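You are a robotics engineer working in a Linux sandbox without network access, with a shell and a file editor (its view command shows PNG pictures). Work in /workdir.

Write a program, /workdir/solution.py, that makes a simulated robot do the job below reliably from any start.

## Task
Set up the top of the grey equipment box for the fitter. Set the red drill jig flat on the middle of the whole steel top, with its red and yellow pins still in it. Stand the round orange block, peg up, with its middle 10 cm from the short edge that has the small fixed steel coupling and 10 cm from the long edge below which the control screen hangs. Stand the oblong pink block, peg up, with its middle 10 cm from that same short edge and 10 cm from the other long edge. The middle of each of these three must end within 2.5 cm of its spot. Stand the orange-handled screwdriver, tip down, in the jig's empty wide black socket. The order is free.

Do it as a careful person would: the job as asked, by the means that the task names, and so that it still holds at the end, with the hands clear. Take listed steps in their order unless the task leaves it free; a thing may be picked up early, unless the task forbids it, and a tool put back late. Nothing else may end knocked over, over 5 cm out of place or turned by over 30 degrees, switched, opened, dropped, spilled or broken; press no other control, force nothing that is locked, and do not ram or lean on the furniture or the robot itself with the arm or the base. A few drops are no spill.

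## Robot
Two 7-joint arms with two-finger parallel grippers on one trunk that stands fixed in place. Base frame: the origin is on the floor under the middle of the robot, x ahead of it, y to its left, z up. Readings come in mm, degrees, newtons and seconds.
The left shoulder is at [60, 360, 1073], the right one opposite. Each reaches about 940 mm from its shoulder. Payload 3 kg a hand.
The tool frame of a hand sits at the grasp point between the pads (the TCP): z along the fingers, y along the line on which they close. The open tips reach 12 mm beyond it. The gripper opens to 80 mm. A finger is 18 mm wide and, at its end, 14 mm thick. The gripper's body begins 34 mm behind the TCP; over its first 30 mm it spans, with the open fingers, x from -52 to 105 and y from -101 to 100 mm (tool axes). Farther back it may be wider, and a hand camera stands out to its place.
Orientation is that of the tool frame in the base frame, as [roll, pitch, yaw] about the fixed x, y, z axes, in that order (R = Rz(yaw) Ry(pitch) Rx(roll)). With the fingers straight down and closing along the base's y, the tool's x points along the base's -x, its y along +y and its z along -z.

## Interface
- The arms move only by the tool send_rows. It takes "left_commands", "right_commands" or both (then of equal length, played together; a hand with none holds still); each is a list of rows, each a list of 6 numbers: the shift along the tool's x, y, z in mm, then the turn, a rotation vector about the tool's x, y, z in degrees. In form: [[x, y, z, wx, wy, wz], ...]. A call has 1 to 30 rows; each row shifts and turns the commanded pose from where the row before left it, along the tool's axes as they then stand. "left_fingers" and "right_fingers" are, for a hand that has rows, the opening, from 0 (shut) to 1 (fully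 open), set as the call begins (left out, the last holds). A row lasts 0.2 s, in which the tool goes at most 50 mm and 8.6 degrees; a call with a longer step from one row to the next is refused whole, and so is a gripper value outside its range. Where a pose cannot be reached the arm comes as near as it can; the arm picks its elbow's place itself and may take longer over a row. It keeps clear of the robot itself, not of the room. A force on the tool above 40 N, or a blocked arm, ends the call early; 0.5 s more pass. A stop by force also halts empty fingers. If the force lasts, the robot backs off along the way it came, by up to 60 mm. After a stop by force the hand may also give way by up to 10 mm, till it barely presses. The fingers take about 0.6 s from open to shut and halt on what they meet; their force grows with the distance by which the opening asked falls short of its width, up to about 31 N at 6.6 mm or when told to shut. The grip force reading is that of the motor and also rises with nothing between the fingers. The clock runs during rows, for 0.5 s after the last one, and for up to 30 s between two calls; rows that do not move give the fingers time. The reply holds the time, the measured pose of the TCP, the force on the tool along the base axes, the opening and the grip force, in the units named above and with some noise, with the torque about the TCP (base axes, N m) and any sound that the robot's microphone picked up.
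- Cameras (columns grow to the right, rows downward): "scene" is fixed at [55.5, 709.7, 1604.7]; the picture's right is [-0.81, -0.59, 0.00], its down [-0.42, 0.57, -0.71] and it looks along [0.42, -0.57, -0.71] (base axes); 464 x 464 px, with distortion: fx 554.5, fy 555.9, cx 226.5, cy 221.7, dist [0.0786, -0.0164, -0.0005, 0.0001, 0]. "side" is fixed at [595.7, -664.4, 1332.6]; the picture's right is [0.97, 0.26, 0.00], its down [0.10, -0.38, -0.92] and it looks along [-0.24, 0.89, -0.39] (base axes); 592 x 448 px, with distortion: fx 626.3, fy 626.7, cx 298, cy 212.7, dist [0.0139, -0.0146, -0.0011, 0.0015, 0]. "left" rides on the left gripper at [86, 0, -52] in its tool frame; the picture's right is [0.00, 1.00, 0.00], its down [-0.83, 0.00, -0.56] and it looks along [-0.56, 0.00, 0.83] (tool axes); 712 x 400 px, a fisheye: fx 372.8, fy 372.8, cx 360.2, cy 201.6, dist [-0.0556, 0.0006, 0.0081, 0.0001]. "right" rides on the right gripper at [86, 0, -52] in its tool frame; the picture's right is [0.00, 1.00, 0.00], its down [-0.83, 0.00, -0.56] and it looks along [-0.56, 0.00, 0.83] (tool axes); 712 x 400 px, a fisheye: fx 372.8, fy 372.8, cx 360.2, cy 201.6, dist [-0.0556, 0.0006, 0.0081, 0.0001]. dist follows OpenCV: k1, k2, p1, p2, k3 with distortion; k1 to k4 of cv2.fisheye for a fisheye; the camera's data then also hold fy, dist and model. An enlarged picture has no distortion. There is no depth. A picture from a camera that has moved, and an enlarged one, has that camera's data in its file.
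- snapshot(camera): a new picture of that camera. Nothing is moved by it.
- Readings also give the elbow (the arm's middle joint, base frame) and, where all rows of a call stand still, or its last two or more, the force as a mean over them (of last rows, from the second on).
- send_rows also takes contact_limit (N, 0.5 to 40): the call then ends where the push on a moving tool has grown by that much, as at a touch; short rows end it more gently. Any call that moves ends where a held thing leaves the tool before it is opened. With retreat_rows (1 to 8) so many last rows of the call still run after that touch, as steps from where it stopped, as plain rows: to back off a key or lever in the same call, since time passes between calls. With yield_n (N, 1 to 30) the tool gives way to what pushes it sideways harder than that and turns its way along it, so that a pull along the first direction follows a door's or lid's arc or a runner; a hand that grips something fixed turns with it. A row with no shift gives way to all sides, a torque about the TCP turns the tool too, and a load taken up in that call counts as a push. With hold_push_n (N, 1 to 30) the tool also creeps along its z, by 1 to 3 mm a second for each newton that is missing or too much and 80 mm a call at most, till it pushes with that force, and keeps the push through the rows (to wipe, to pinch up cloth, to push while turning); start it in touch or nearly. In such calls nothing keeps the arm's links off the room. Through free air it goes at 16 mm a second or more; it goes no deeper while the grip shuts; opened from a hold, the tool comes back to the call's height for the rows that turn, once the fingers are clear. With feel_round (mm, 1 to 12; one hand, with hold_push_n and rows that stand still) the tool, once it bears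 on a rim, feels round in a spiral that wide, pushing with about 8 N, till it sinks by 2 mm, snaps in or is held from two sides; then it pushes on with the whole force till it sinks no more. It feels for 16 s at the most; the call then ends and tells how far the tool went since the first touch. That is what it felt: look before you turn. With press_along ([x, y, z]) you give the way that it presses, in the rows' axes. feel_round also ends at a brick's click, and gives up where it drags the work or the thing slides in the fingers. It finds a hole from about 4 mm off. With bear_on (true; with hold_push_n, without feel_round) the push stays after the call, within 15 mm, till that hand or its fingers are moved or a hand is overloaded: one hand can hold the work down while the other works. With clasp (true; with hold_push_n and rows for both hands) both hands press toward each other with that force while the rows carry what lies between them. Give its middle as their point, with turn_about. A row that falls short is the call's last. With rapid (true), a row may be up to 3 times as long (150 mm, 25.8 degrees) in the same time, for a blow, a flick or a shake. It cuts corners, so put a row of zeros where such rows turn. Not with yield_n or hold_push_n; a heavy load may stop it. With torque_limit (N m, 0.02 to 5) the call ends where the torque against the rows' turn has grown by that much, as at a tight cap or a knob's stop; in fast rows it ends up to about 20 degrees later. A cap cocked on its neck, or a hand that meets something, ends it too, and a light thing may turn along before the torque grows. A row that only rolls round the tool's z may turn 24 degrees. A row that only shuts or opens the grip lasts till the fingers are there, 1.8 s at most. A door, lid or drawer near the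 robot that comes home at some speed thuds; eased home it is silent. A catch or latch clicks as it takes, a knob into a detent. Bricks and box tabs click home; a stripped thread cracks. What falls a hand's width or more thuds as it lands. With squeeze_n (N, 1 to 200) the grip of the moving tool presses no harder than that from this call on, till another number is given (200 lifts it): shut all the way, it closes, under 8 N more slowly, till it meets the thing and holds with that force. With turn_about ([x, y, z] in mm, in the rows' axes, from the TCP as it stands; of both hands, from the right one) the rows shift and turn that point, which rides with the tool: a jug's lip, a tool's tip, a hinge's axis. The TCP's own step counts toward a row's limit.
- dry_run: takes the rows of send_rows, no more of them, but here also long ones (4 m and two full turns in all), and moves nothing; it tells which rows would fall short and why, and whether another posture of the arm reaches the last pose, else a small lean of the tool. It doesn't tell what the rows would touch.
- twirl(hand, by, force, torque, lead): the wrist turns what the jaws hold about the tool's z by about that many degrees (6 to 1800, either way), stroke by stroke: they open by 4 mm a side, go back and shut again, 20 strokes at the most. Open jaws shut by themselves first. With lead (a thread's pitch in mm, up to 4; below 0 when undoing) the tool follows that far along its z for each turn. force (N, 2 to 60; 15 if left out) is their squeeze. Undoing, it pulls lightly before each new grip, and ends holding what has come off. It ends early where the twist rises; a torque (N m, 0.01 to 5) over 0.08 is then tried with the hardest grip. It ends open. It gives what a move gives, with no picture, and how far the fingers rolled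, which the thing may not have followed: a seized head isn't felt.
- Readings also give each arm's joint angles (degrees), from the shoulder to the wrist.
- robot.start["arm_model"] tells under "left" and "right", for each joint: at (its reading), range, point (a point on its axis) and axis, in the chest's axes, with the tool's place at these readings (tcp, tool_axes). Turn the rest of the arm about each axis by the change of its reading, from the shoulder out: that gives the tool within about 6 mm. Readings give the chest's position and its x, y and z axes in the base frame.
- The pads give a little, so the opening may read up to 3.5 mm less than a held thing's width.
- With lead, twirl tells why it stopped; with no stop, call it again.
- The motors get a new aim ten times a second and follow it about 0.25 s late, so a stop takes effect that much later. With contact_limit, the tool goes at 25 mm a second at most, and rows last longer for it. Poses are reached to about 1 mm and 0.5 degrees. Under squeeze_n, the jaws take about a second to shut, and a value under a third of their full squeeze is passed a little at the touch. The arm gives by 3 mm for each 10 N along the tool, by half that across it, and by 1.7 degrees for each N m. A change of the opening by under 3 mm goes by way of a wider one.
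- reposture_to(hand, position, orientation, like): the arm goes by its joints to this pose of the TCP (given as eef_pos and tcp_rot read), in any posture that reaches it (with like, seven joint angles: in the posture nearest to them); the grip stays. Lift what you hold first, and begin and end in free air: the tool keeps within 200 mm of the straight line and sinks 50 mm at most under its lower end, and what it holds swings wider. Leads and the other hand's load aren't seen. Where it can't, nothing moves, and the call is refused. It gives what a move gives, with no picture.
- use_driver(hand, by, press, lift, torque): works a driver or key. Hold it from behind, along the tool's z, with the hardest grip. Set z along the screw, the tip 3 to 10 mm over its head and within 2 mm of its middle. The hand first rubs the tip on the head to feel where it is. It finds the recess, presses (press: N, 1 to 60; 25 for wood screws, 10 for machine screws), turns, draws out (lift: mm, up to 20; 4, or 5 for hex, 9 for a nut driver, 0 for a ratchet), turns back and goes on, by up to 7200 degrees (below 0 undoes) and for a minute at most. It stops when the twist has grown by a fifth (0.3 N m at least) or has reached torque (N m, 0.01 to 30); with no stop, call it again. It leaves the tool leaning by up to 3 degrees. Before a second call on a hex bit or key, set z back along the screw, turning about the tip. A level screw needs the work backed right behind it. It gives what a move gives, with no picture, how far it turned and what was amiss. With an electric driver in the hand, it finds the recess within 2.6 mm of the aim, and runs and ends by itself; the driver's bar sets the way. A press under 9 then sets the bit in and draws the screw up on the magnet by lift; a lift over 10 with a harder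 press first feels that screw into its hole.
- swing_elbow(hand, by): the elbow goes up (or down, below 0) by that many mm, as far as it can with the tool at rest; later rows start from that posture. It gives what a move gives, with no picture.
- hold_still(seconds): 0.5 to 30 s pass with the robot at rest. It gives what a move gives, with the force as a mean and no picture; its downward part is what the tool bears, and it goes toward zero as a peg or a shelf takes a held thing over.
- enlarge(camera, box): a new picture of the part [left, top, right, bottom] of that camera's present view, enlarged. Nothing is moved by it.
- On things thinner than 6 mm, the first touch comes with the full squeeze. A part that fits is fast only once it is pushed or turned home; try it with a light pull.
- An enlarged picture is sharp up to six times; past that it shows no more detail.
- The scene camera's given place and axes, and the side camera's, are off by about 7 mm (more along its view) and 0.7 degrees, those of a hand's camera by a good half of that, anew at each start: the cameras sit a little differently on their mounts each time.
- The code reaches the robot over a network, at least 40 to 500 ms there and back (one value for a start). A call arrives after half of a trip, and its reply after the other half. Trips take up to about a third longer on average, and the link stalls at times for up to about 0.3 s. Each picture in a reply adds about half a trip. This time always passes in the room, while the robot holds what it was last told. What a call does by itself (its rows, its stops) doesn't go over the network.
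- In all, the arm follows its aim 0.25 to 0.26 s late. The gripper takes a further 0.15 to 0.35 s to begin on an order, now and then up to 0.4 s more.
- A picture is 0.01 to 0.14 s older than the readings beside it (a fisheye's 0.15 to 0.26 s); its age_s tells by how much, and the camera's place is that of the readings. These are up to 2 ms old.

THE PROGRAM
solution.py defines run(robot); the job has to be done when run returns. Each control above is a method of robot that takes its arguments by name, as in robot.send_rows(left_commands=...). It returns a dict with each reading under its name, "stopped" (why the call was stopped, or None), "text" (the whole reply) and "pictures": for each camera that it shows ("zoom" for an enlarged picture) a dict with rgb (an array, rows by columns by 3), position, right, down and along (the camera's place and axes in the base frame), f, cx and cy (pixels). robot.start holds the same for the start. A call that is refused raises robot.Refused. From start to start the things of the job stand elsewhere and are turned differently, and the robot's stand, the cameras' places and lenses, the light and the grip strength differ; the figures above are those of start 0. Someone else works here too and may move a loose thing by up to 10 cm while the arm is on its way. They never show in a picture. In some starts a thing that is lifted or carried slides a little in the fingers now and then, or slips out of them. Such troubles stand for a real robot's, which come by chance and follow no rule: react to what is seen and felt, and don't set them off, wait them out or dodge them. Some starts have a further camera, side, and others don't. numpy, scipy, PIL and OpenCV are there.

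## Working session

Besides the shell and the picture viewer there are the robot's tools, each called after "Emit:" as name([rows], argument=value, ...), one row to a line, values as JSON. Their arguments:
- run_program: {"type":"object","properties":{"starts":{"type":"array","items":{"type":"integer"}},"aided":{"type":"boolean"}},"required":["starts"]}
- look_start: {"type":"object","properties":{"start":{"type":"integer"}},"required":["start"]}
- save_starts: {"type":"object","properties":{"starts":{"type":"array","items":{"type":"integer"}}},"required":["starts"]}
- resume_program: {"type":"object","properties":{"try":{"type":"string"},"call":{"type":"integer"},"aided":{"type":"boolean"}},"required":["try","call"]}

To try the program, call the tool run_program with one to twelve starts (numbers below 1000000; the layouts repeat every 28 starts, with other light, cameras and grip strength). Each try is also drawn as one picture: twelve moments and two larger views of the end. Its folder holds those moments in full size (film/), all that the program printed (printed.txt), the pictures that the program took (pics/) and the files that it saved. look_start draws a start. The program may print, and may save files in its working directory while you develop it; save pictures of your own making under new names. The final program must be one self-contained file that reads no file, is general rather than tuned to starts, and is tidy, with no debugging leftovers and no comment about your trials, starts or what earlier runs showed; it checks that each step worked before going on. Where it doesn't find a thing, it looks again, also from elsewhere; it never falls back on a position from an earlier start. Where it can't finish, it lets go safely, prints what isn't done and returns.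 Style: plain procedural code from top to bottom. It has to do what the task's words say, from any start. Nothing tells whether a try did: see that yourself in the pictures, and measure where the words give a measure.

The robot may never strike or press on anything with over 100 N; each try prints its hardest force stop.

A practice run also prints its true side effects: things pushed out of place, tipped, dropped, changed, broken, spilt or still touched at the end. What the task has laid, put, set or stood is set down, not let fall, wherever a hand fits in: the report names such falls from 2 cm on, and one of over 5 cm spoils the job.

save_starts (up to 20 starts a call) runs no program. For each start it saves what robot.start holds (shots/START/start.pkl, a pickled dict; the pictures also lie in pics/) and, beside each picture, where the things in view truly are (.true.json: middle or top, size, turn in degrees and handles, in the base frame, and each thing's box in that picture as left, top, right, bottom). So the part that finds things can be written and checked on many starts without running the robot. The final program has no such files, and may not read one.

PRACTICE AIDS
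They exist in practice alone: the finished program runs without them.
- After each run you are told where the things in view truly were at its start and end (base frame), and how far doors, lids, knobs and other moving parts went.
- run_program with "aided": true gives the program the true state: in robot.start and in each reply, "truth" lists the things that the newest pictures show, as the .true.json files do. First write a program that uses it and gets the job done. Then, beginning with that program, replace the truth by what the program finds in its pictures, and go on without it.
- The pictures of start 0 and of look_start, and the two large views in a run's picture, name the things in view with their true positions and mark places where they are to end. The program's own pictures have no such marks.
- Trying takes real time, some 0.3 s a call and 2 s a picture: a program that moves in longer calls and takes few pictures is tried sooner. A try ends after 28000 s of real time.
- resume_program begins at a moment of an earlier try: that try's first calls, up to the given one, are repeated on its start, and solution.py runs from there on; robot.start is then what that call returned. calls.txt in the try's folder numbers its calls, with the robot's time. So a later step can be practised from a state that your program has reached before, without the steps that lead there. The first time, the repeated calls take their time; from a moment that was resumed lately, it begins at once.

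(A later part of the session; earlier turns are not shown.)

View /workdir/v/scenes0.png

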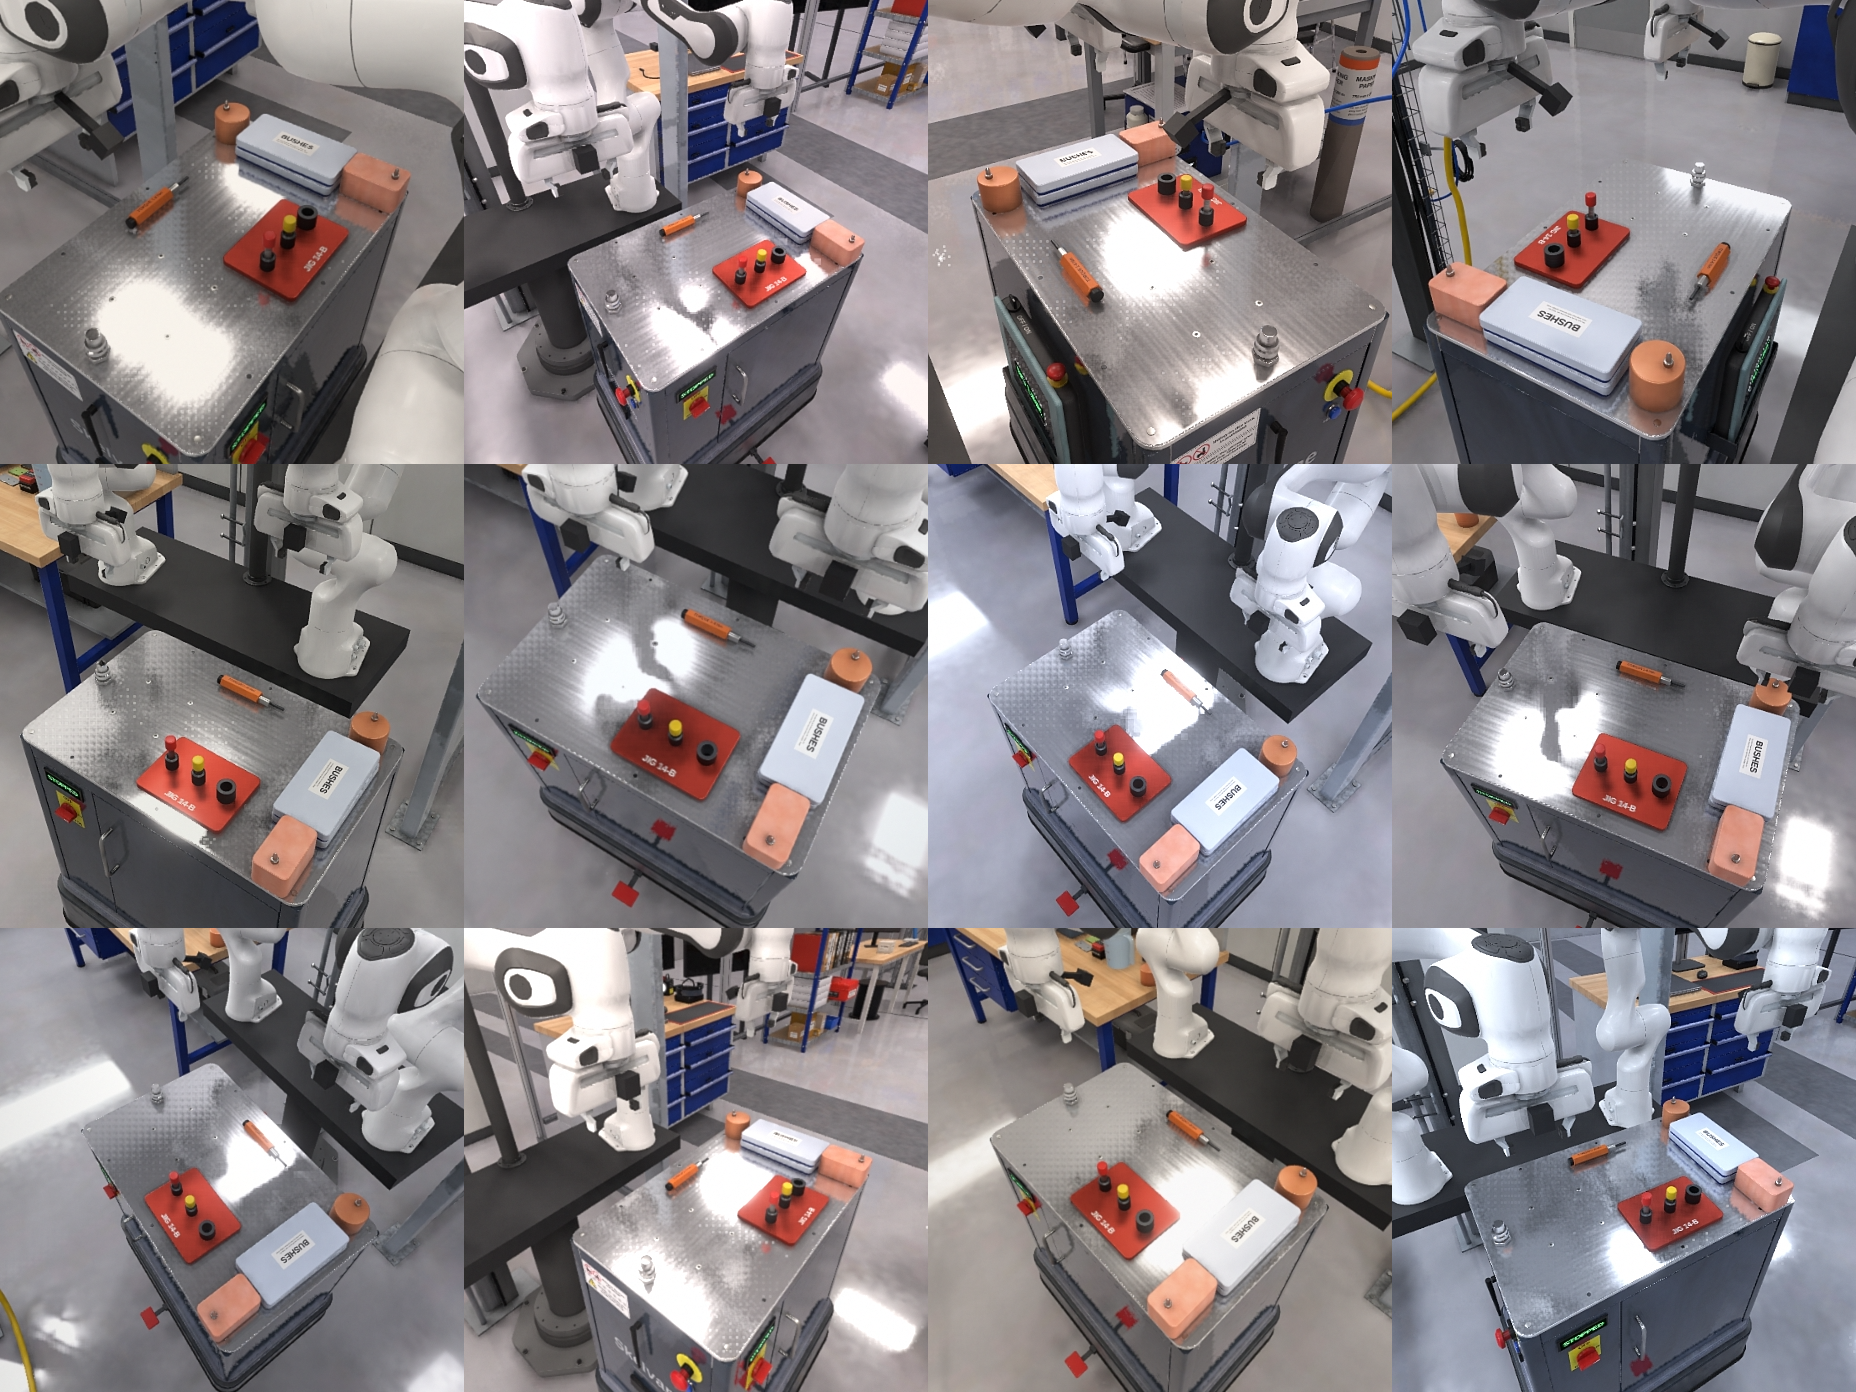

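View /workdir/v/scenes1.png

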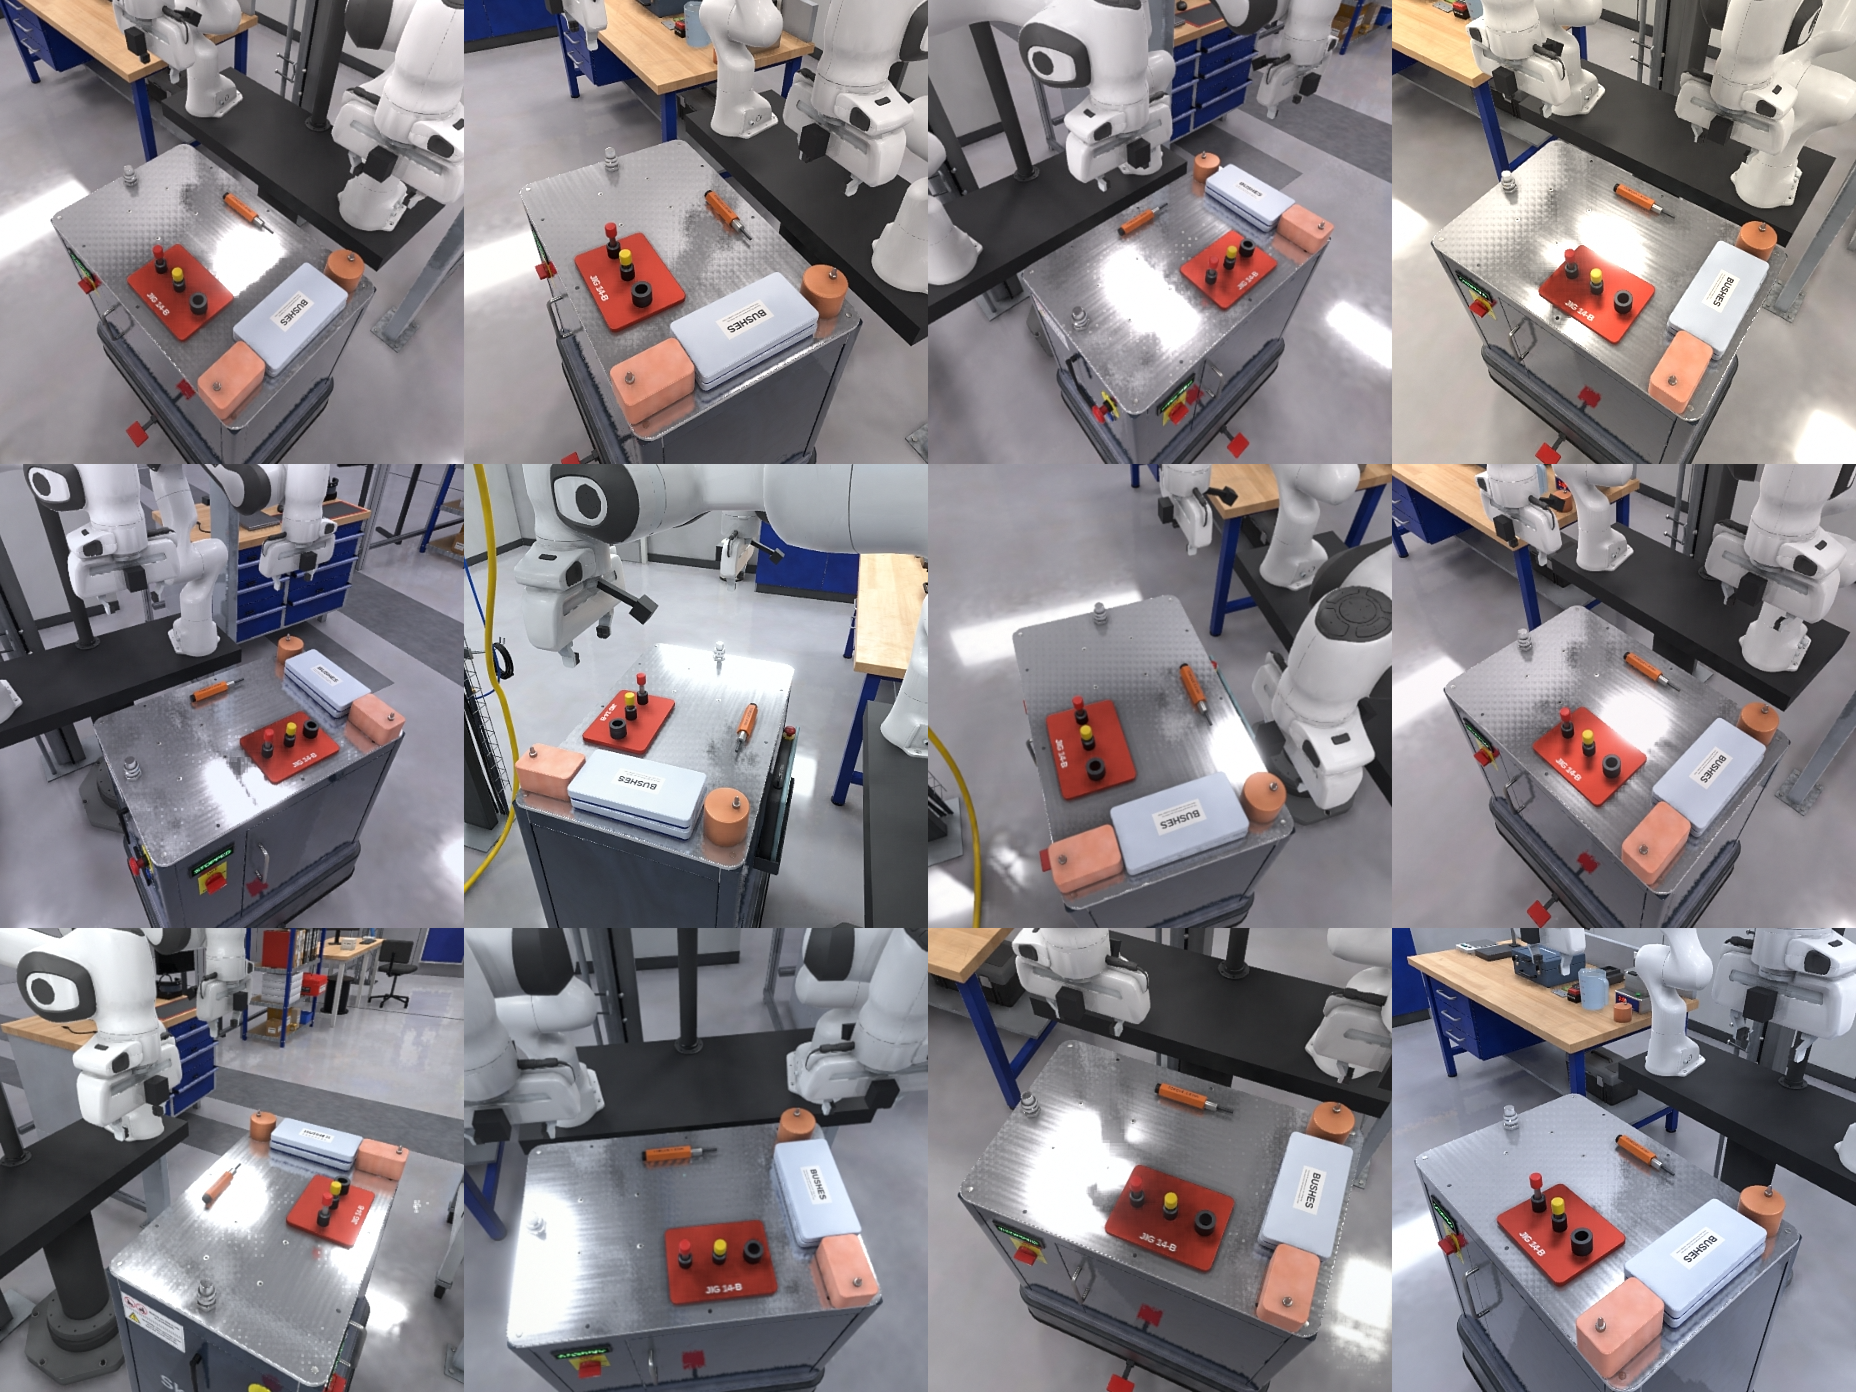

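```bash
cd /workdir; cat > tools_rel.py <<'E'
import json,glob,pickle,os,numpy as np
def truth(i):
    T={}
    for f in glob.glob(f'shots/{i}/pics/*.true.json'):
        for t in json.load(open(f))['things']:
            T[t['name']+(str(t.get('foot_top_z',[0])[0]) if 'kit' in t['name'] else '')]=t
    return T
if __name__=='__main__':
  for i in range(40):
    T=truth(i)
    b=T['equipment box top'];a=np.radians(b['yaw']);R=np.array([[np.cos(a),np.sin(a)],[-np.sin(a),np.cos(a)]])
    s=pickle.load(open(f'shots/{i}/start.pkl','rb'))
    o=f"{i} {b['top']} {b['yaw']} "
    for n in ['drill jig','round locating nest','oblong locating nest','torque driver','coupling dust cap']:
        if n in T: o+=' %s %d'%(np.round(R@(np.array(T[n]['centre'][:2])-b['top'][:2])).astype(int),(T[n]['yaw']-b['yaw']+180)%360-180)
    print(o, s['pictures']['scene']['position'].round(), round(s['pictures']['scene']['f']), s['pictures']['right']['f'],s['pictures']['left']['f'])
E
python3 tools_rel.py
```

```text
0 [479.0, 210.0, 866.0] -180.0  [110 100] 0 [-174  320] 0 [165 325] 1 [-150   50] 0 [  -4 -255] 0 [  56.  710. 1605.] 554 372.8 372.8
1 [554.0, 293.0, 866.0] 0.0  [110 100] 0 [-174  320] 0 [165 325] 1 [-150   50] 0 [  -4 -255] 0 [1088. -133. 1576.] 374 372.8 372.8
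2 [554.0, -23.0, 866.0] 0.0  [110 100] 0 [-174  320] 0 [165 325] 1 [-150   50] 0 [  -4 -255] 0 [ 133. -641. 1476.] 558 372.8 372.8
3 [504.0, -34.0, 866.0] 0.0  [110 100] 0 [-174  320] 0 [165 325] 1 [-150   50] 0 [  -4 -255] 0 [ 149.  733. 1491.] 521 372.8 372.8
4 [554.0, 294.0, 866.0] 0.0  [110 100] 0 [-174  320] 0 [165 325] 1 [-150   50] 0 [  -4 -255] 0 [1276.  873. 1851.] 639 372.8 372.8
5 [618.0, 40.0, 866.0] 0.0  [110 100] 0 [-174  320] 0 [165 325] 1 [-150   50] 0 [  -4 -255] 0 [1050.  334. 1733.] 502 372.8 372.8
6 [554.0, 267.0, 866.0] 0.0  [110 100] 0 [-174  320] 0 [165 325] 1 [-150   50] 0 [  -4 -255] 0 [1006.  846. 2043.] 561 372.8 372.8
7 [489.0, 40.0, 866.0] 0.0  [110 100] 0 [-174  320] 0 [165 325] 1 [-150   50] 0 [  -4 -255] 0 [ 972.  267. 1717.] 453 372.8 372.8
8 [604.0, 197.0, 866.0] 0.0  [110 100] 0 [-174  320] 0 [165 325] 1 [-150   50] 0 [  -4 -255] 0 [ 884.  674. 1744.] 401 372.8 372.8
9 [604.0, 145.0, 866.0] 0.0  [110 100] 0 [-174  320] 0 [165 325] 1 [-150   50] 0 [  -4 -255] 0 [ 982. -439. 1511.] 382 372.8 372.8
10 [554.0, 6.0, 866.0] 0.0  [110 100] 0 [-174  320] 0 [165 325] 1 [-150   50] 0 [  -4 -255] 0 [ 945.  521. 1641.] 431 372.8 372.8
11 [478.0, 40.0, 866.0] 0.0  [110 100] 0 [-174  320] 0 [165 325] 1 [-150   50] 0 [  -4 -255] 0 [1057. -258. 1541.] 391 372.8 372.8
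12 [554.0, 166.0, 866.0] 0.0  [110 100] 0 [-174  320] 0 [165 325] 1 [-150   50] 0 [  -4 -255] 0 [ 912.  681. 1670.] 419 372.8 372.8
13 [554.0, 86.0, 866.0] 0.0  [110 100] 0 [-174  320] 0 [165 325] 1 [-150   50] 0 [  -4 -255] 0 [ 847.  756. 1563.] 474 372.8 372.8
14 [539.0, 40.0, 866.0] 0.0  [110 100] 0 [-174  320] 0 [165 325] 1 [-150   50] 0 [  -4 -255] 0 [ 950. -380. 1622.] 382 372.8 372.8
15 [554.0, 120.0, 866.0] 0.0  [110 100] 0 [-174  320] 0 [165 325] 1 [-150   50] 0 [  -4 -255] 0 [1025.  507. 1668.] 436 372.8 372.8
16 [604.0, 176.0, 866.0] 0.0  [110 100] 0 [-174  320] 0 [165 325] 1 [-150   50] 0 [  -4 -255] 0 [1148. -161. 1577.] 383 372.8 372.8
17 [604.0, -117.0, 866.0] 0.0  [110 100] 0 [-174  320] 0 [165 325] 1 [-150   50] 0 [  -4 -255] 0 [ 324.  684. 1482.] 427 372.8 372.8
18 [689.0, 40.0, 866.0] 0.0  [110 100] 0 [-174  320] 0 [165 325] 1 [-150   50] 0 [  -4 -255] 0 [ 814.  633. 1719.] 457 372.8 372.8
19 [604.0, 187.0, 866.0] 0.0  [110 100] 0 [-174  320] 0 [165 325] 1 [-150   50] 0 [  -4 -255] 0 [1032.  665. 1646.] 428 372.8 372.8
20 [711.0, 40.0, 866.0] 0.0  [110 100] 0 [-174  320] 0 [165 325] 1 [-150   50] 0 [  -4 -255] 0 [ 963. -595. 1484.] 396 372.8 372.8
21 [504.0, -127.0, 866.0] 0.0  [110 100] 0 [-174  320] 0 [165 325] 1 [-150   50] 0 [  -4 -255] 0 [ 973. -113. 1720.] 466 372.8 372.8
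22 [584.0, 40.0, 866.0] 0.0  [110 100] 0 [-174  320] 0 [165 325] 1 [-150   50] 0 [  -4 -255] 0 [1074.  275. 1706.] 501 372.8 372.8
23 [752.0, 40.0, 866.0] 0.0  [110 100] 0 [-174  320] 0 [165 325] 1 [-150   50] 0 [  -4 -255] 0 [1196.  655. 1492.] 470 372.8 372.8
24 [554.0, 266.0, 866.0] 0.0  [110 100] 0 [-174  320] 0 [165 325] 1 [-150   50] 0 [  -4 -255] 0 [ 999.  757. 1626.] 440 372.8 372.8
25 [507.0, 40.0, 866.0] 0.0  [110 100] 0 [-174  320] 0 [165 325] 1 [-150   50] 0 [  -4 -255] 0 [ 992.  277. 1712.] 461 372.8 372.8
26 [554.0, -22.0, 866.0] 0.0  [110 100] 0 [-174  320] 0 [165 325] 1 [-150   50] 0 [  -4 -255] 0 [ 969. -527. 1502.] 385 372.8 372.8
27 [554.0, 228.0, 866.0] 0.0  [110 100] 0 [-174  320] 0 [165 325] 1 [-150   50] 0 [  -4 -255] 0 [1230.   79. 1540.] 399 372.8 372.8
28 [479.0, 210.0, 866.0] 180.0  [110 100] 0 [-174  320] 0 [165 325] 1 [-150   50] 0 [  -5 -255] 0 [1115.  673. 1876.] 639 372.8 372.8
29 [554.0, 293.0, 866.0] 0.0  [110 100] 0 [-174  320] 0 [165 325] 1 [-150   50] 0 [  -4 -255] 0 [1006. -166. 1630.] 374 372.8 372.8
30 [554.0, -23.0, 866.0] 0.0  [110 100] 0 [-174  320] 0 [165 325] 1 [-150   50] 0 [  -4 -255] 0 [1047. -467. 2012.] 546 372.8 372.8
31 [504.0, -34.0, 866.0] 0.0  [110 100] 0 [-174  320] 0 [165 325] 1 [-150   50] 0 [  -4 -255] 0 [1124.  252. 1541.] 446 372.8 372.8
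32 [554.0, 294.0, 866.0] 0.0  [110 100] 0 [-174  320] 0 [165 325] 1 [-150   50] 0 [  -4 -255] 0 [ 858.  716. 1768.] 393 372.8 372.8
33 [618.0, 40.0, 866.0] 0.0  [110 100] 0 [-174  320] 0 [165 325] 1 [-150   50] 0 [  -4 -255] 0 [1053. -448. 1525.] 382 372.8 372.8
34 [554.0, 267.0, 866.0] 0.0  [110 100] 0 [-174  320] 0 [165 325] 1 [-150   50] 0 [  -4 -255] 0 [ 783.  843. 1693.] 419 372.8 372.8
35 [489.0, 40.0, 866.0] 0.0  [110 100] 0 [-174  320] 0 [165 325] 1 [-150   50] 0 [  -4 -255] 0 [ 707.  520. 1766.] 402 372.8 372.8
36 [604.0, 197.0, 866.0] 0.0  [110 100] 0 [-174  320] 0 [165 325] 1 [-150   50] 0 [  -4 -255] 0 [1056.  490. 1732.] 438 372.8 372.8
37 [604.0, 145.0, 866.0] 0.0  [110 100] 0 [-174  320] 0 [165 325] 1 [-150   50] 0 [  -4 -255] 0 [1037.  296. 1779.] 472 372.8 372.8
38 [554.0, 6.0, 866.0] 0.0  [110 100] 0 [-174  320] 0 [165 325] 1 [-150   50] 0 [  -4 -255] 0 [1018. -431. 1539.] 384 372.8 372.8
39 [478.0, 40.0, 866.0] 0.0  [110 100] 0 [-174  320] 0 [165 325] 1 [-150   50] 0 [  -4 -255] 0 [ 991.  582. 1495.] 495 372.8 372.8
```

Emit:
look_start(start=23)

```text
clock: 0.0
left_eef_pos: [587.7, 313.5, 1208.3]
left_tcp_rot: [180.0, 0.0, 180.0]
left_ft_force: [0.0, -0.4, -0.3]
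left_torque: [0.01, 0.02, -0.01]
left_width: 80.0
left_gripper_force: 0.1
left_joint angles: [2.7, -5.9, 2.2, 105.2, 0.2, 80.7, 4.9]
left_elbow: [109.4, 354.6, 1394.9]
right_eef_pos: [610.7, -200.6, 1215.8]
right_tcp_rot: [-180.0, 0.0, 180.0]
right_ft_force: [-0.1, -0.1, -0.5]
right_torque: [-0.02, 0.0, 0.01]
right_width: 80.1
right_gripper_force: 0.0
right_joint angles: [10.8, 2.2, 5.4, 94.6, -0.2, 83.3, 16.3]
right_elbow: [152.5, -336.1, 1386.4]
chest position: [0.0, 0.0, 1073.1]
chest axes: [[1.0, 0.0, 0.0], [0.0, 1.0, 0.0], [0.0, 0.0, 1.0]]
pictures: runs/003_start23/pics/000_scene.png, runs/003_start23/pics/000_right.png, runs/003_start23/pics/000_left.png, runs/003_start23/pics/000_side.png
```

```bash
cd /workdir; python3 -c "
from PIL import Image
W=Image.new('RGB',(712+712,464+400))
d='runs/003_start23/pics/000_'
W.paste(Image.open(d+'scene.png'),(0,0));W.paste(Image.open(d+'side.png'),(712,0));W.paste(Image.open(d+'left.png'),(712,464));W.paste(Image.open(d+'right.png'),(0,464))
W.save('v/a.png')
"
```

```text
(no output)
```

View /workdir/v/a.png

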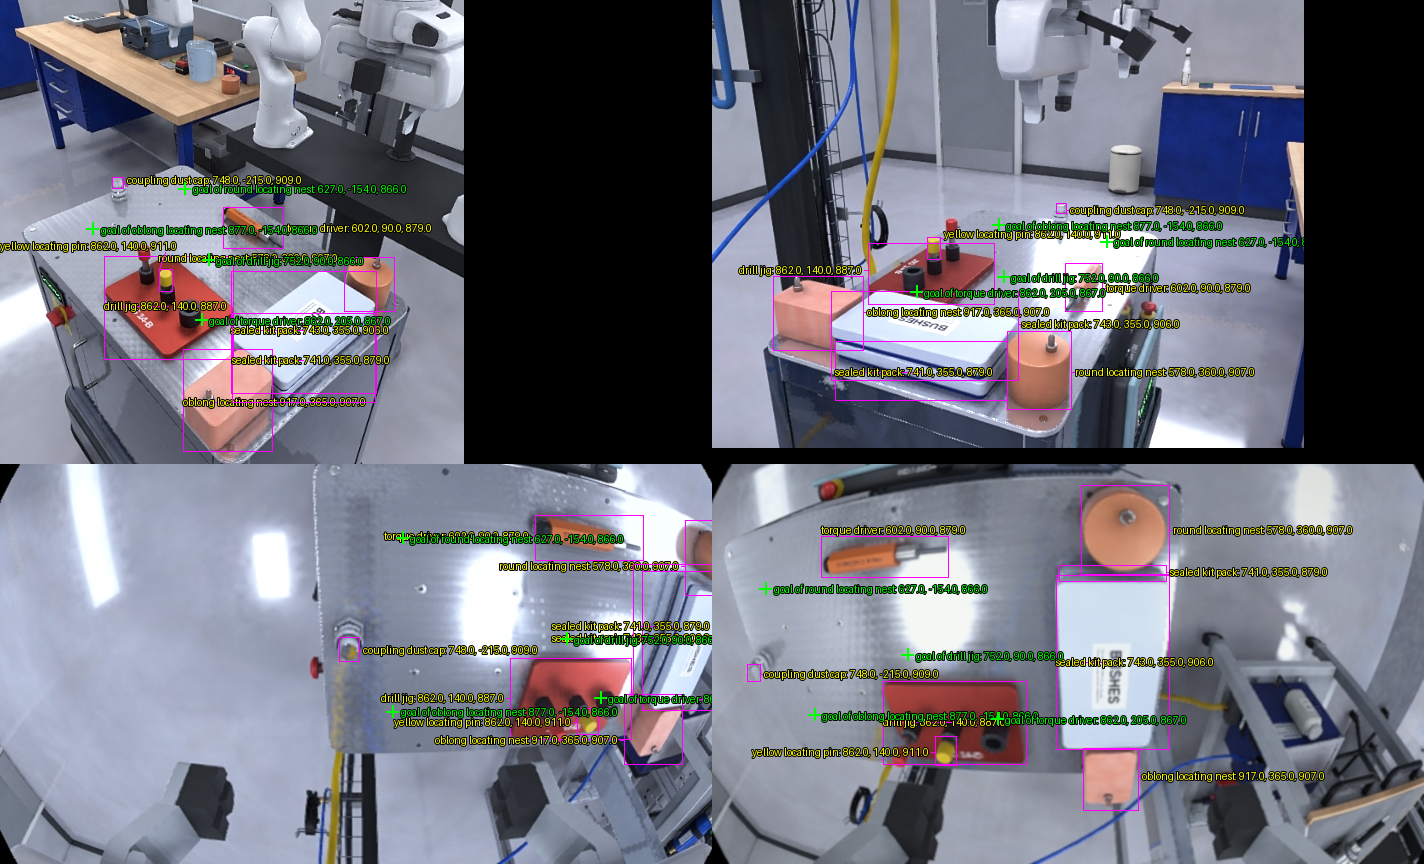

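```bash
cd /workdir; mkdir -p dev; cat > dev/base.py <<'E'
import numpy as np, cv2, pickle
from scipy.spatial.transform import Rotation as Rot
S={}
def rotv(v): return Rot.from_rotvec(np.asarray(v,float),degrees=True).as_matrix()
def pose(h):
    r=S['r']; return np.array(r[h+'_eef_pos'],float), Rot.from_euler('xyz',r[h+'_tcp_rot'],degrees=True).as_matrix()
def call(name,**k):
    r=getattr(S['robot'],name)(**k)
    if 'left_eef_pos' in r: S['r']=r
    return r
def rows_to(p,R,p1,R1,step=40,turn=7):
    w=Rot.from_matrix(R.T@R1).as_rotvec(degrees=True)
    n=max(1,int(np.ceil(max(np.linalg.norm(p1-p)/step,np.linalg.norm(w)/turn))))
    out=[];Rc=R
    for i in range(n):
        out.append([*map(float,Rc.T@(p1-p)/n),*map(float,w/n)]);Rc=Rc@rotv(w/n)
    return out
def move(h,p1,R1,step=40,turn=7,fingers=None,**k):
    p,R=pose(h); rows=rows_to(p,R,np.asarray(p1,float),R1,step,turn)
    for i in range(0,len(rows),30):
        a={h+'_commands':rows[i:i+30]}
        if fingers is not None:a[h+'_fingers']=fingers
        r=call('send_rows',**a,**k)
        if r['stopped']:break
    p,R=pose(h)
    print('move',h,np.round(p1),'err',np.round(p-p1,1),round(np.degrees(Rot.from_matrix(R.T@R1).magnitude()),2),r['stopped'],r[h+'_joint angles'],r[h+'_ft_force'],r[h+'_torque'],r[h+'_width'],r['clock'],list(r.get('pictures',{})))
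    return r
DOWN=np.diag([-1.,1,-1])
def down(yaw=0,tilt=0): return rotv([0,0,yaw])@rotv([0,-tilt,0])@DOWN
def things(r):
    return {t['name']:t for t in r['truth']} if isinstance(r['truth'],list) else r['truth']
E
cat > dev/ex1.py <<'E'
def run(robot):
    S['robot']=robot;S['r']=robot.start
    print(type(robot.start['truth']),str(robot.start['truth'])[:600])
    pics=[]
    def shot(h,zoom=None):
        r=call('snapshot',camera=h); pics.append((h,r['pictures'][h],pose(h)))
        if zoom:
            r=call('enlarge',camera=h,box=zoom); pics.append(('zoom',r['pictures']['zoom'],pose(h)))
            print({k:v for k,v in r['pictures']['zoom'].items() if k!='rgb'},r['pictures']['zoom']['rgb'].shape)
        return r
    # box at 618,40
    r=move('right',[450,-400,1200],down())
    print(r['text'])
    r=move('left',[444,360,1050],down()); shot('left',[256,40,456,240])
    r=move('left',[783,365,1050],down()); shot('left',[256,40,456,240])
    r=move('left',[728,140,1050],down()); shot('left',[206,10,506,310])
    r=move('left',[468,90,1000],down()); shot('left',[156,60,556,260])
    r=move('left',[600,140,1000],down(0,25)); shot('left',[206,10,506,310])
    r=move('left',[560,90,1250],down(0,-30)); shot('left')
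    r=robot.dry_run(left_commands=[[0,0,0,0,30,0],[-600,0,0,0,0,0]]); print(r)
    r=call('enlarge',camera='side',box=[150,150,450,400]);pics.append(('zoom',r['pictures']['zoom'],None))
    pickle.dump(pics,open('ex1.pkl','wb'))
E
cat dev/base.py dev/ex1.py > solution.py
```

```text
(no output)
```

Emit:
run_program(starts=[5], aided=true)

```text
start 5: the program ran to its end; ended at 16 s after 20 calls; force stops 0; side effects: none; picture: runs/004_start5/film.png
truly, at the start (base frame, mm): drill jig middle [728.0, 140.0, 887.0], turned 0.0 degrees; equipment box top top [618.0, 40.0, 866.0], turned 0.0 degrees; round locating nest middle [444.0, 360.0, 907.0], turned 0.0 degrees; oblong locating nest middle [783.0, 365.0, 907.0], turned 1.0 degrees; torque driver middle [468.0, 90.0, 879.0], turned 0.0 degrees; jig's bush socket top [728.0, 205.0, 867.0], turned 0.0 degrees; coupling dust cap middle [614.0, -215.0, 909.0], turned 0.0 degrees; red locating pin middle [728.0, 75.0, 919.0], turned 0.0 degrees; sealed kit pack middle [609.0, 355.0, 906.0], turned 1.0 degrees; yellow locating pin middle [728.0, 140.0, 911.0], turned 0.0 degrees; sealed kit pack middle [607.0, 355.0, 879.0], turned 0.0 degrees; pendant stop button middle [375.0, -30.0, 803.0], slid to 0.0 (shut 0.0, open 5.0)
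truly, at the end (base frame, mm): drill jig middle [728.0, 140.0, 887.0], turned 0.0 degrees; equipment box top top [618.0, 40.0, 866.0], turned 0.0 degrees; round locating nest middle [444.0, 360.0, 907.0], turned 0.0 degrees; oblong locating nest middle [783.0, 365.0, 907.0], turned 1.0 degrees; torque driver middle [468.0, 90.0, 879.0], turned 0.0 degrees; jig's bush socket top [728.0, 205.0, 867.0], turned 0.0 degrees; red locating pin middle [728.0, 75.0, 919.0], turned 0.0 degrees; yellow locating pin middle [728.0, 140.0, 911.0], turned 0.0 degrees; coupling dust cap middle [614.0, -215.0, 909.0], turned 0.0 degrees; sealed kit pack middle [609.0, 355.0, 906.0], turned 1.0 degrees
truly, parts that move: pendant stop button slides from 0 (shut) to 5 (open) mm: 0 at the start, 0 to 0 on the way, 0 at the end; pendant power switch turns from 0 (shut) to 90 (open) degrees: 90 at the start, 90 to 90 on the way, 90 at the end
,   87.9, 1052.7]), 'right': array([1.e-04, 1.e+00, 3.e-04]), 'down': array([ 8.257e-01, -2.000e-04,  5.642e-01]), 'along': array([ 5.642e-01,  2.000e-04, -8.257e-01]), 'f': 546.3, 'cx': 365.5, 'cy': 433.5, 'age_s': 0.177} (712, 712, 3)
move left [ 600  140 1000] err [1.7 0.5 0.6] 0.53 None [13.9, 3.9, 8.0, 132.5, -24.8, 22.6, 42.9] [-0.4, -0.9, 0.5] [0.0, -0.05, 0.05] 79.7 13.0 []
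{'position': array([ 502.1,  139.4, 1012. ]), 'right': array([ 0.0013,  1.    , -0.0012]), 'down': array([5.185e-01, 3.000e-04, 8.551e-01]), 'along': array([ 0.8551, -0.0017, -0.5185]), 'f': 730.7, 'cx': 367.4, 'cy': 465.9, 'age_s': 0.208} (712, 712, 3)
move left [ 560   90 1250] err [-1.  -1.3  0.6] 0.51 None [15.6, 27.8, 12.5, 51.9, 9.5, 126.8, 32.1] [-0.1, -0.3, 0.1] [0.0, 0.03, 0.03] 79.7 15.6 []
{'stopped': None, 'text': 'left hand would fall short: row 1, 2 (row 1: the arm is stretched; short by 1.0 mm and 23.0 degrees; no clear posture reaches the last pose from here)', 'left hand would fall short': 'row 1, 2 (row 1: the arm is stretched; short by 1.0 mm and 23.0 degrees; no clear posture reaches the last pose from here)', 'truth': [{'name': 'drill jig', 'centre': [728.0, 140.0, 887.0], 'size': [148.0, 198.0, 42.0], 'yaw': 0.0, 'tilt': 0, 'foot_top_z': [866.0, 908.0]}, {'name': 'equipment box top', 'top': [618.0, 40.0, 866.0], 'size': [380.0, 400.0], 'yaw': 0.0}, {'name': 'round locating nest', 'centre': [444.0, 360.0, 907.0], 'size': [77.0, 77.0, 83.0], 'yaw': 0.0, 'tilt': 0, 'foot_top_z': [866.0, 949.0]}, {'name': 'oblong locating nest', 'centre': [783.0, 365.0, 907.0], 'size': [115.0, 70.0, 83.0], 'yaw': 1.0, 'tilt': 0, 'foot_top_z': [866.0, 949.0]}, {'name': 'torque driver', 'centre': [468.0, 90.0, 879.0], 'size': [30.0, 170.0, 26.0], 'yaw': 0.0, 'tilt': 0, 'foot_top_z': [866.0, 892.0]}, {'name': "jig's bush socket", 'top': [728.0, 205.0, 867.0], 'size': [23.0, 23.0], 'yaw': 0.0}, {'name': 'red locating pin', 'centre': [728.0, 75.0, 919.0], 'size': [22.0, 21.0, 74.0], 'yaw': 0.0, 'tilt': 0, 'foot_top_z': [882.0, 956.0]}, {'name': 'yellow locating pin', 'centre': [728.0, 140.0, 911.0], 'size': [22.0, 21.0, 59.0], 'yaw': 0.0, 'tilt': 0, 'foot_top_z': [882.0, 941.0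]}, {'name': 'coupling dust cap', 'centre': [614.0, -215.0, 909.0], 'size': [23.0, 22.0, 17.0], 'yaw': 0.0, 'tilt': 0, 'foot_top_z': [900.0, 917.0]}, {'name': 'sealed kit pack', 'centre': [609.0, 355.0, 906.0], 'size': [229.0, 114.0, 26.0], 'yaw': 1.0, 'tilt': 0, 'foot_top_z': [892.0, 919.0]}], 'pictures': {}}
```

```bash
cd /workdir; ls runs/004_start5 runs/004_start5/pics; cut -c1-330 runs/004_start5/printed.txt | head -40; cat runs/004_start5/calls.txt | cut -c1-150 | head -8; python3 -c "
import pickle
from PIL import Image
P=pickle.load(open('runs/004_start5/ex1.pkl','rb'))
Z=[p[1]['rgb'] for p in P if p[0]=='zoom']
W=Image.new('RGB',(712*3,712*2))
for i,z in enumerate(Z): W.paste(Image.fromarray(z),((i%3)*712,(i//3)*712))
W.save('v/a.png')
Z=[p[1]['rgb'] for p in P if p[0]!='zoom']
W=Image.new('RGB',(712*2,400*3))
for i,z in enumerate(Z): W.paste(Image.fromarray(z),((i%2)*712,(i//2)*400))
W.save('v/b.png')
"
```

```text
runs/004_start5:
calls.txt
ex1.pkl
film
film.png
pics
printed.txt
solution.py

runs/004_start5/pics:
000_left.json
000_left.png
000_right.json
000_right.png
000_scene.json
000_scene.png
000_side.json
000_side.png
003_left.json
003_left.png
004_zoom.json
004_zoom.png
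007_left.json
007_left.png
008_zoom.json
008_zoom.png
010_left.json
010_left.png
011_zoom.json
011_zoom.png
013_left.json
013_left.png
014_zoom.json
014_zoom.png
017_left.json
017_left.png
018_zoom.json
018_zoom.png
020_left.json
020_left.png
022_zoom.json
022_zoom.png
<class 'list'> [{'name': 'drill jig', 'centre': [728.0, 140.0, 887.0], 'size': [148.0, 198.0, 42.0], 'yaw': 0.0, 'tilt': 0, 'foot_top_z': [866.0, 908.0]}, {'name': 'equipment box top', 'top': [618.0, 40.0, 866.0], 'size': [380.0, 400.0], 'yaw': 0.0}, {'name': 'round locating nest', 'centre': [444.0, 360.0, 907.0], 'size': [77.0,
move right [ 450 -400 1200] err [-0.9 -1.2  1.4] 0.1 None [8.7, -31.2, -11.5, 129.4, -5.9, 81.3, -0.3] [0.2, -1.1, -0.3] [0.03, 0.01, 0.0] 80.2 2.9 []
clock: 2.9
left_eef_pos: [559.2, 293.9, 1207.4]
left_tcp_rot: [-180.0, 0.0, 180.0]
left_ft_force: [0.3, 0.2, -0.3]
left_torque: [0.03, -0.03, 0.03]
left_width: 79.7
left_gripper_force: 0.1
left_joint angles: [-0.1, -10.6, 6.9, 110.4, 1.3, 80.2, 6.5]
left_elbow: [82.6, 347.9, 1396.6]
right_eef_pos: [449.1, -401.2, 1201.4]
right_tcp_rot: [179.9, 0.0, -180.0]
right_ft_force: [0.2, -1.1, -0.3]
right_torque: [0.03, 0.01, 0.0]
right_width: 80.2
right_gripper_force: 0.1
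right_joint angles: [8.7, -31.2, -11.5, 129.4, -5.9, 81.3, -0.3]
right_elbow: [-29.8, -391.4, 1384.5]
right joints allow a turn about the tool's z of: [130.0, -270.0]
chest position: [-0.0, -0.2, 1073.1]
chest axes: [[1.0, -0.0002, 0.0001], [0.0002, 1.0, 0.0001], [-0.0001, -0.0001, 1.0]]
move left [ 444  360 1050] err [-2.4  0.7  0.7] 0.14 None [-2.2, -28.1, 1.9, 150.0, 1.2, 58.0, -1.1] [0.7, 0.0, 0.3] [0.01, 0.0, 0.03] 79.7 4.6 []
{'position': array([ 355.7,  359.6, 1102.7]), 'right': array([-0.e+00,  1.e+00, -1.e-04]), 'down': array([8.260e-01, 1.000e-04, 5.637e-01]), 'along': array([ 0.5637, -0.    , -0.826 ]), 'f': 1189.3, 'cx': 371.8, 'cy': 580.9, 'age_s': 0.195} (712, 712, 3)
move left [ 783  365 1050] err [ 0.7 -0.2  0.1] 0.1 None [-1.7, 34.0, 1.9, 72.8, -1.1, 73.4, 0.1] [0.1, -0.1, 1.6] [0.05, 0.0, 0.01] 79.7 7.2 []
{'position': array([ 697.8,  363.6, 1101.1]), 'right': array([1.1e-03, 1.0e+00, 5.0e-04]), 'down': array([ 0.8281, -0.0012,  0.5606]), 'along': array([ 5.606e-01, -2.000e-04, -8.281e-01]), 'f': 1189.3, 'cx': 371.8, 'cy': 580.9, 'age_s': 0.201} (712, 712, 3)
move left [ 728  140 1050] err [-0.4  1.4 -2.1] 0.22 None [13.4, 29.2, 6.2, 81.0, -3.4, 70.0, 20.1] [0.3, 0.6, 0.1] [-0.04, 0.02, -0.06] 79.7 9.2 []
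{'position': array([ 641.1,  139.2, 1100.4]), 'right': array([0.0011, 1.    , 0.0014]), 'down': array([ 0.8268, -0.0017,  0.5626]), 'along': array([ 5.626e-01,  6.000e-04, -8.268e-01]), 'f': 730.7, 'cx': 367.4, 'cy': 465.9, 'age_s': 0.176} (712, 712, 3)
move left [ 468   90 1000] err [-0.9 -0.7 -0.2] 0.22 None [20.4, -5.0, 13.2, 135.6, 1.4, 49.1, 32.7] [0.3, -0.2, 0.0] [-0.04, 0.01, 0.03] 79.7 11.4 []
{'position': array([ 380.9,   87.9, 1052.7]), 'right': array([1.e-04, 1.e+00, 3.e-04]), 'down': array([ 8.257e-01, -2.000e-04,  5.642e-01]), 'along': array([ 5.642e-01,  2.000e-04, -8.257e-01]), 'f': 546.3, 'cx': 365.5, 'cy': 433.5, 'age_s': 0.177} (712, 712, 3)
move left [ 600  140 1000] err [1.7 0.5 0.6] 0.53 None [13.9, 3.9, 8.0, 132.5, -24.8, 22.6, 42.9] [-0.4, -0.9, 0.5] [0.0, -0.05, 0.05] 79.7 13.0 []
{'position': array([ 502.1,  139.4, 1012. ]), 'right': array([ 0.0013,  1.    , -0.0012]), 'down': array([5.185e-01, 3.000e-04, 8.551e-01]), 'along': array([ 0.8551, -0.0017, -0.5185]), 'f': 730.7, 'cx': 367.4, 'cy': 465.9, 'age_s': 0.208} (712, 712, 3)
move left [ 560   90 1250] err [-1.  -1.3  0.6] 0.51 None [15.6, 27.8, 12.5, 51.9, 9.5, 126.8, 32.1] [-0.1, -0.3, 0.1] [0.0, 0.03, 0.03] 79.7 15.6 []
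{'stopped': None, 'text': 'left hand would fall short: row 1, 2 (row 1: the arm is stretched; short by 1.0 mm and 23.0 degrees; no clear posture reaches the last pose from here)', 'left hand would fall short': 'row 1, 2 (row 1: the arm is stretched; short by 1.0 mm and 23.0 degrees; no clear posture reaches the last pose from he
1 2.9 s send_rows
2 4.6 s send_rows
3 4.7 s snapshot
4 4.8 s enlarge
5 7.2 s send_rows
6 7.3 s snapshot
7 7.4 s enlarge
8 9.2 s send_rows
```

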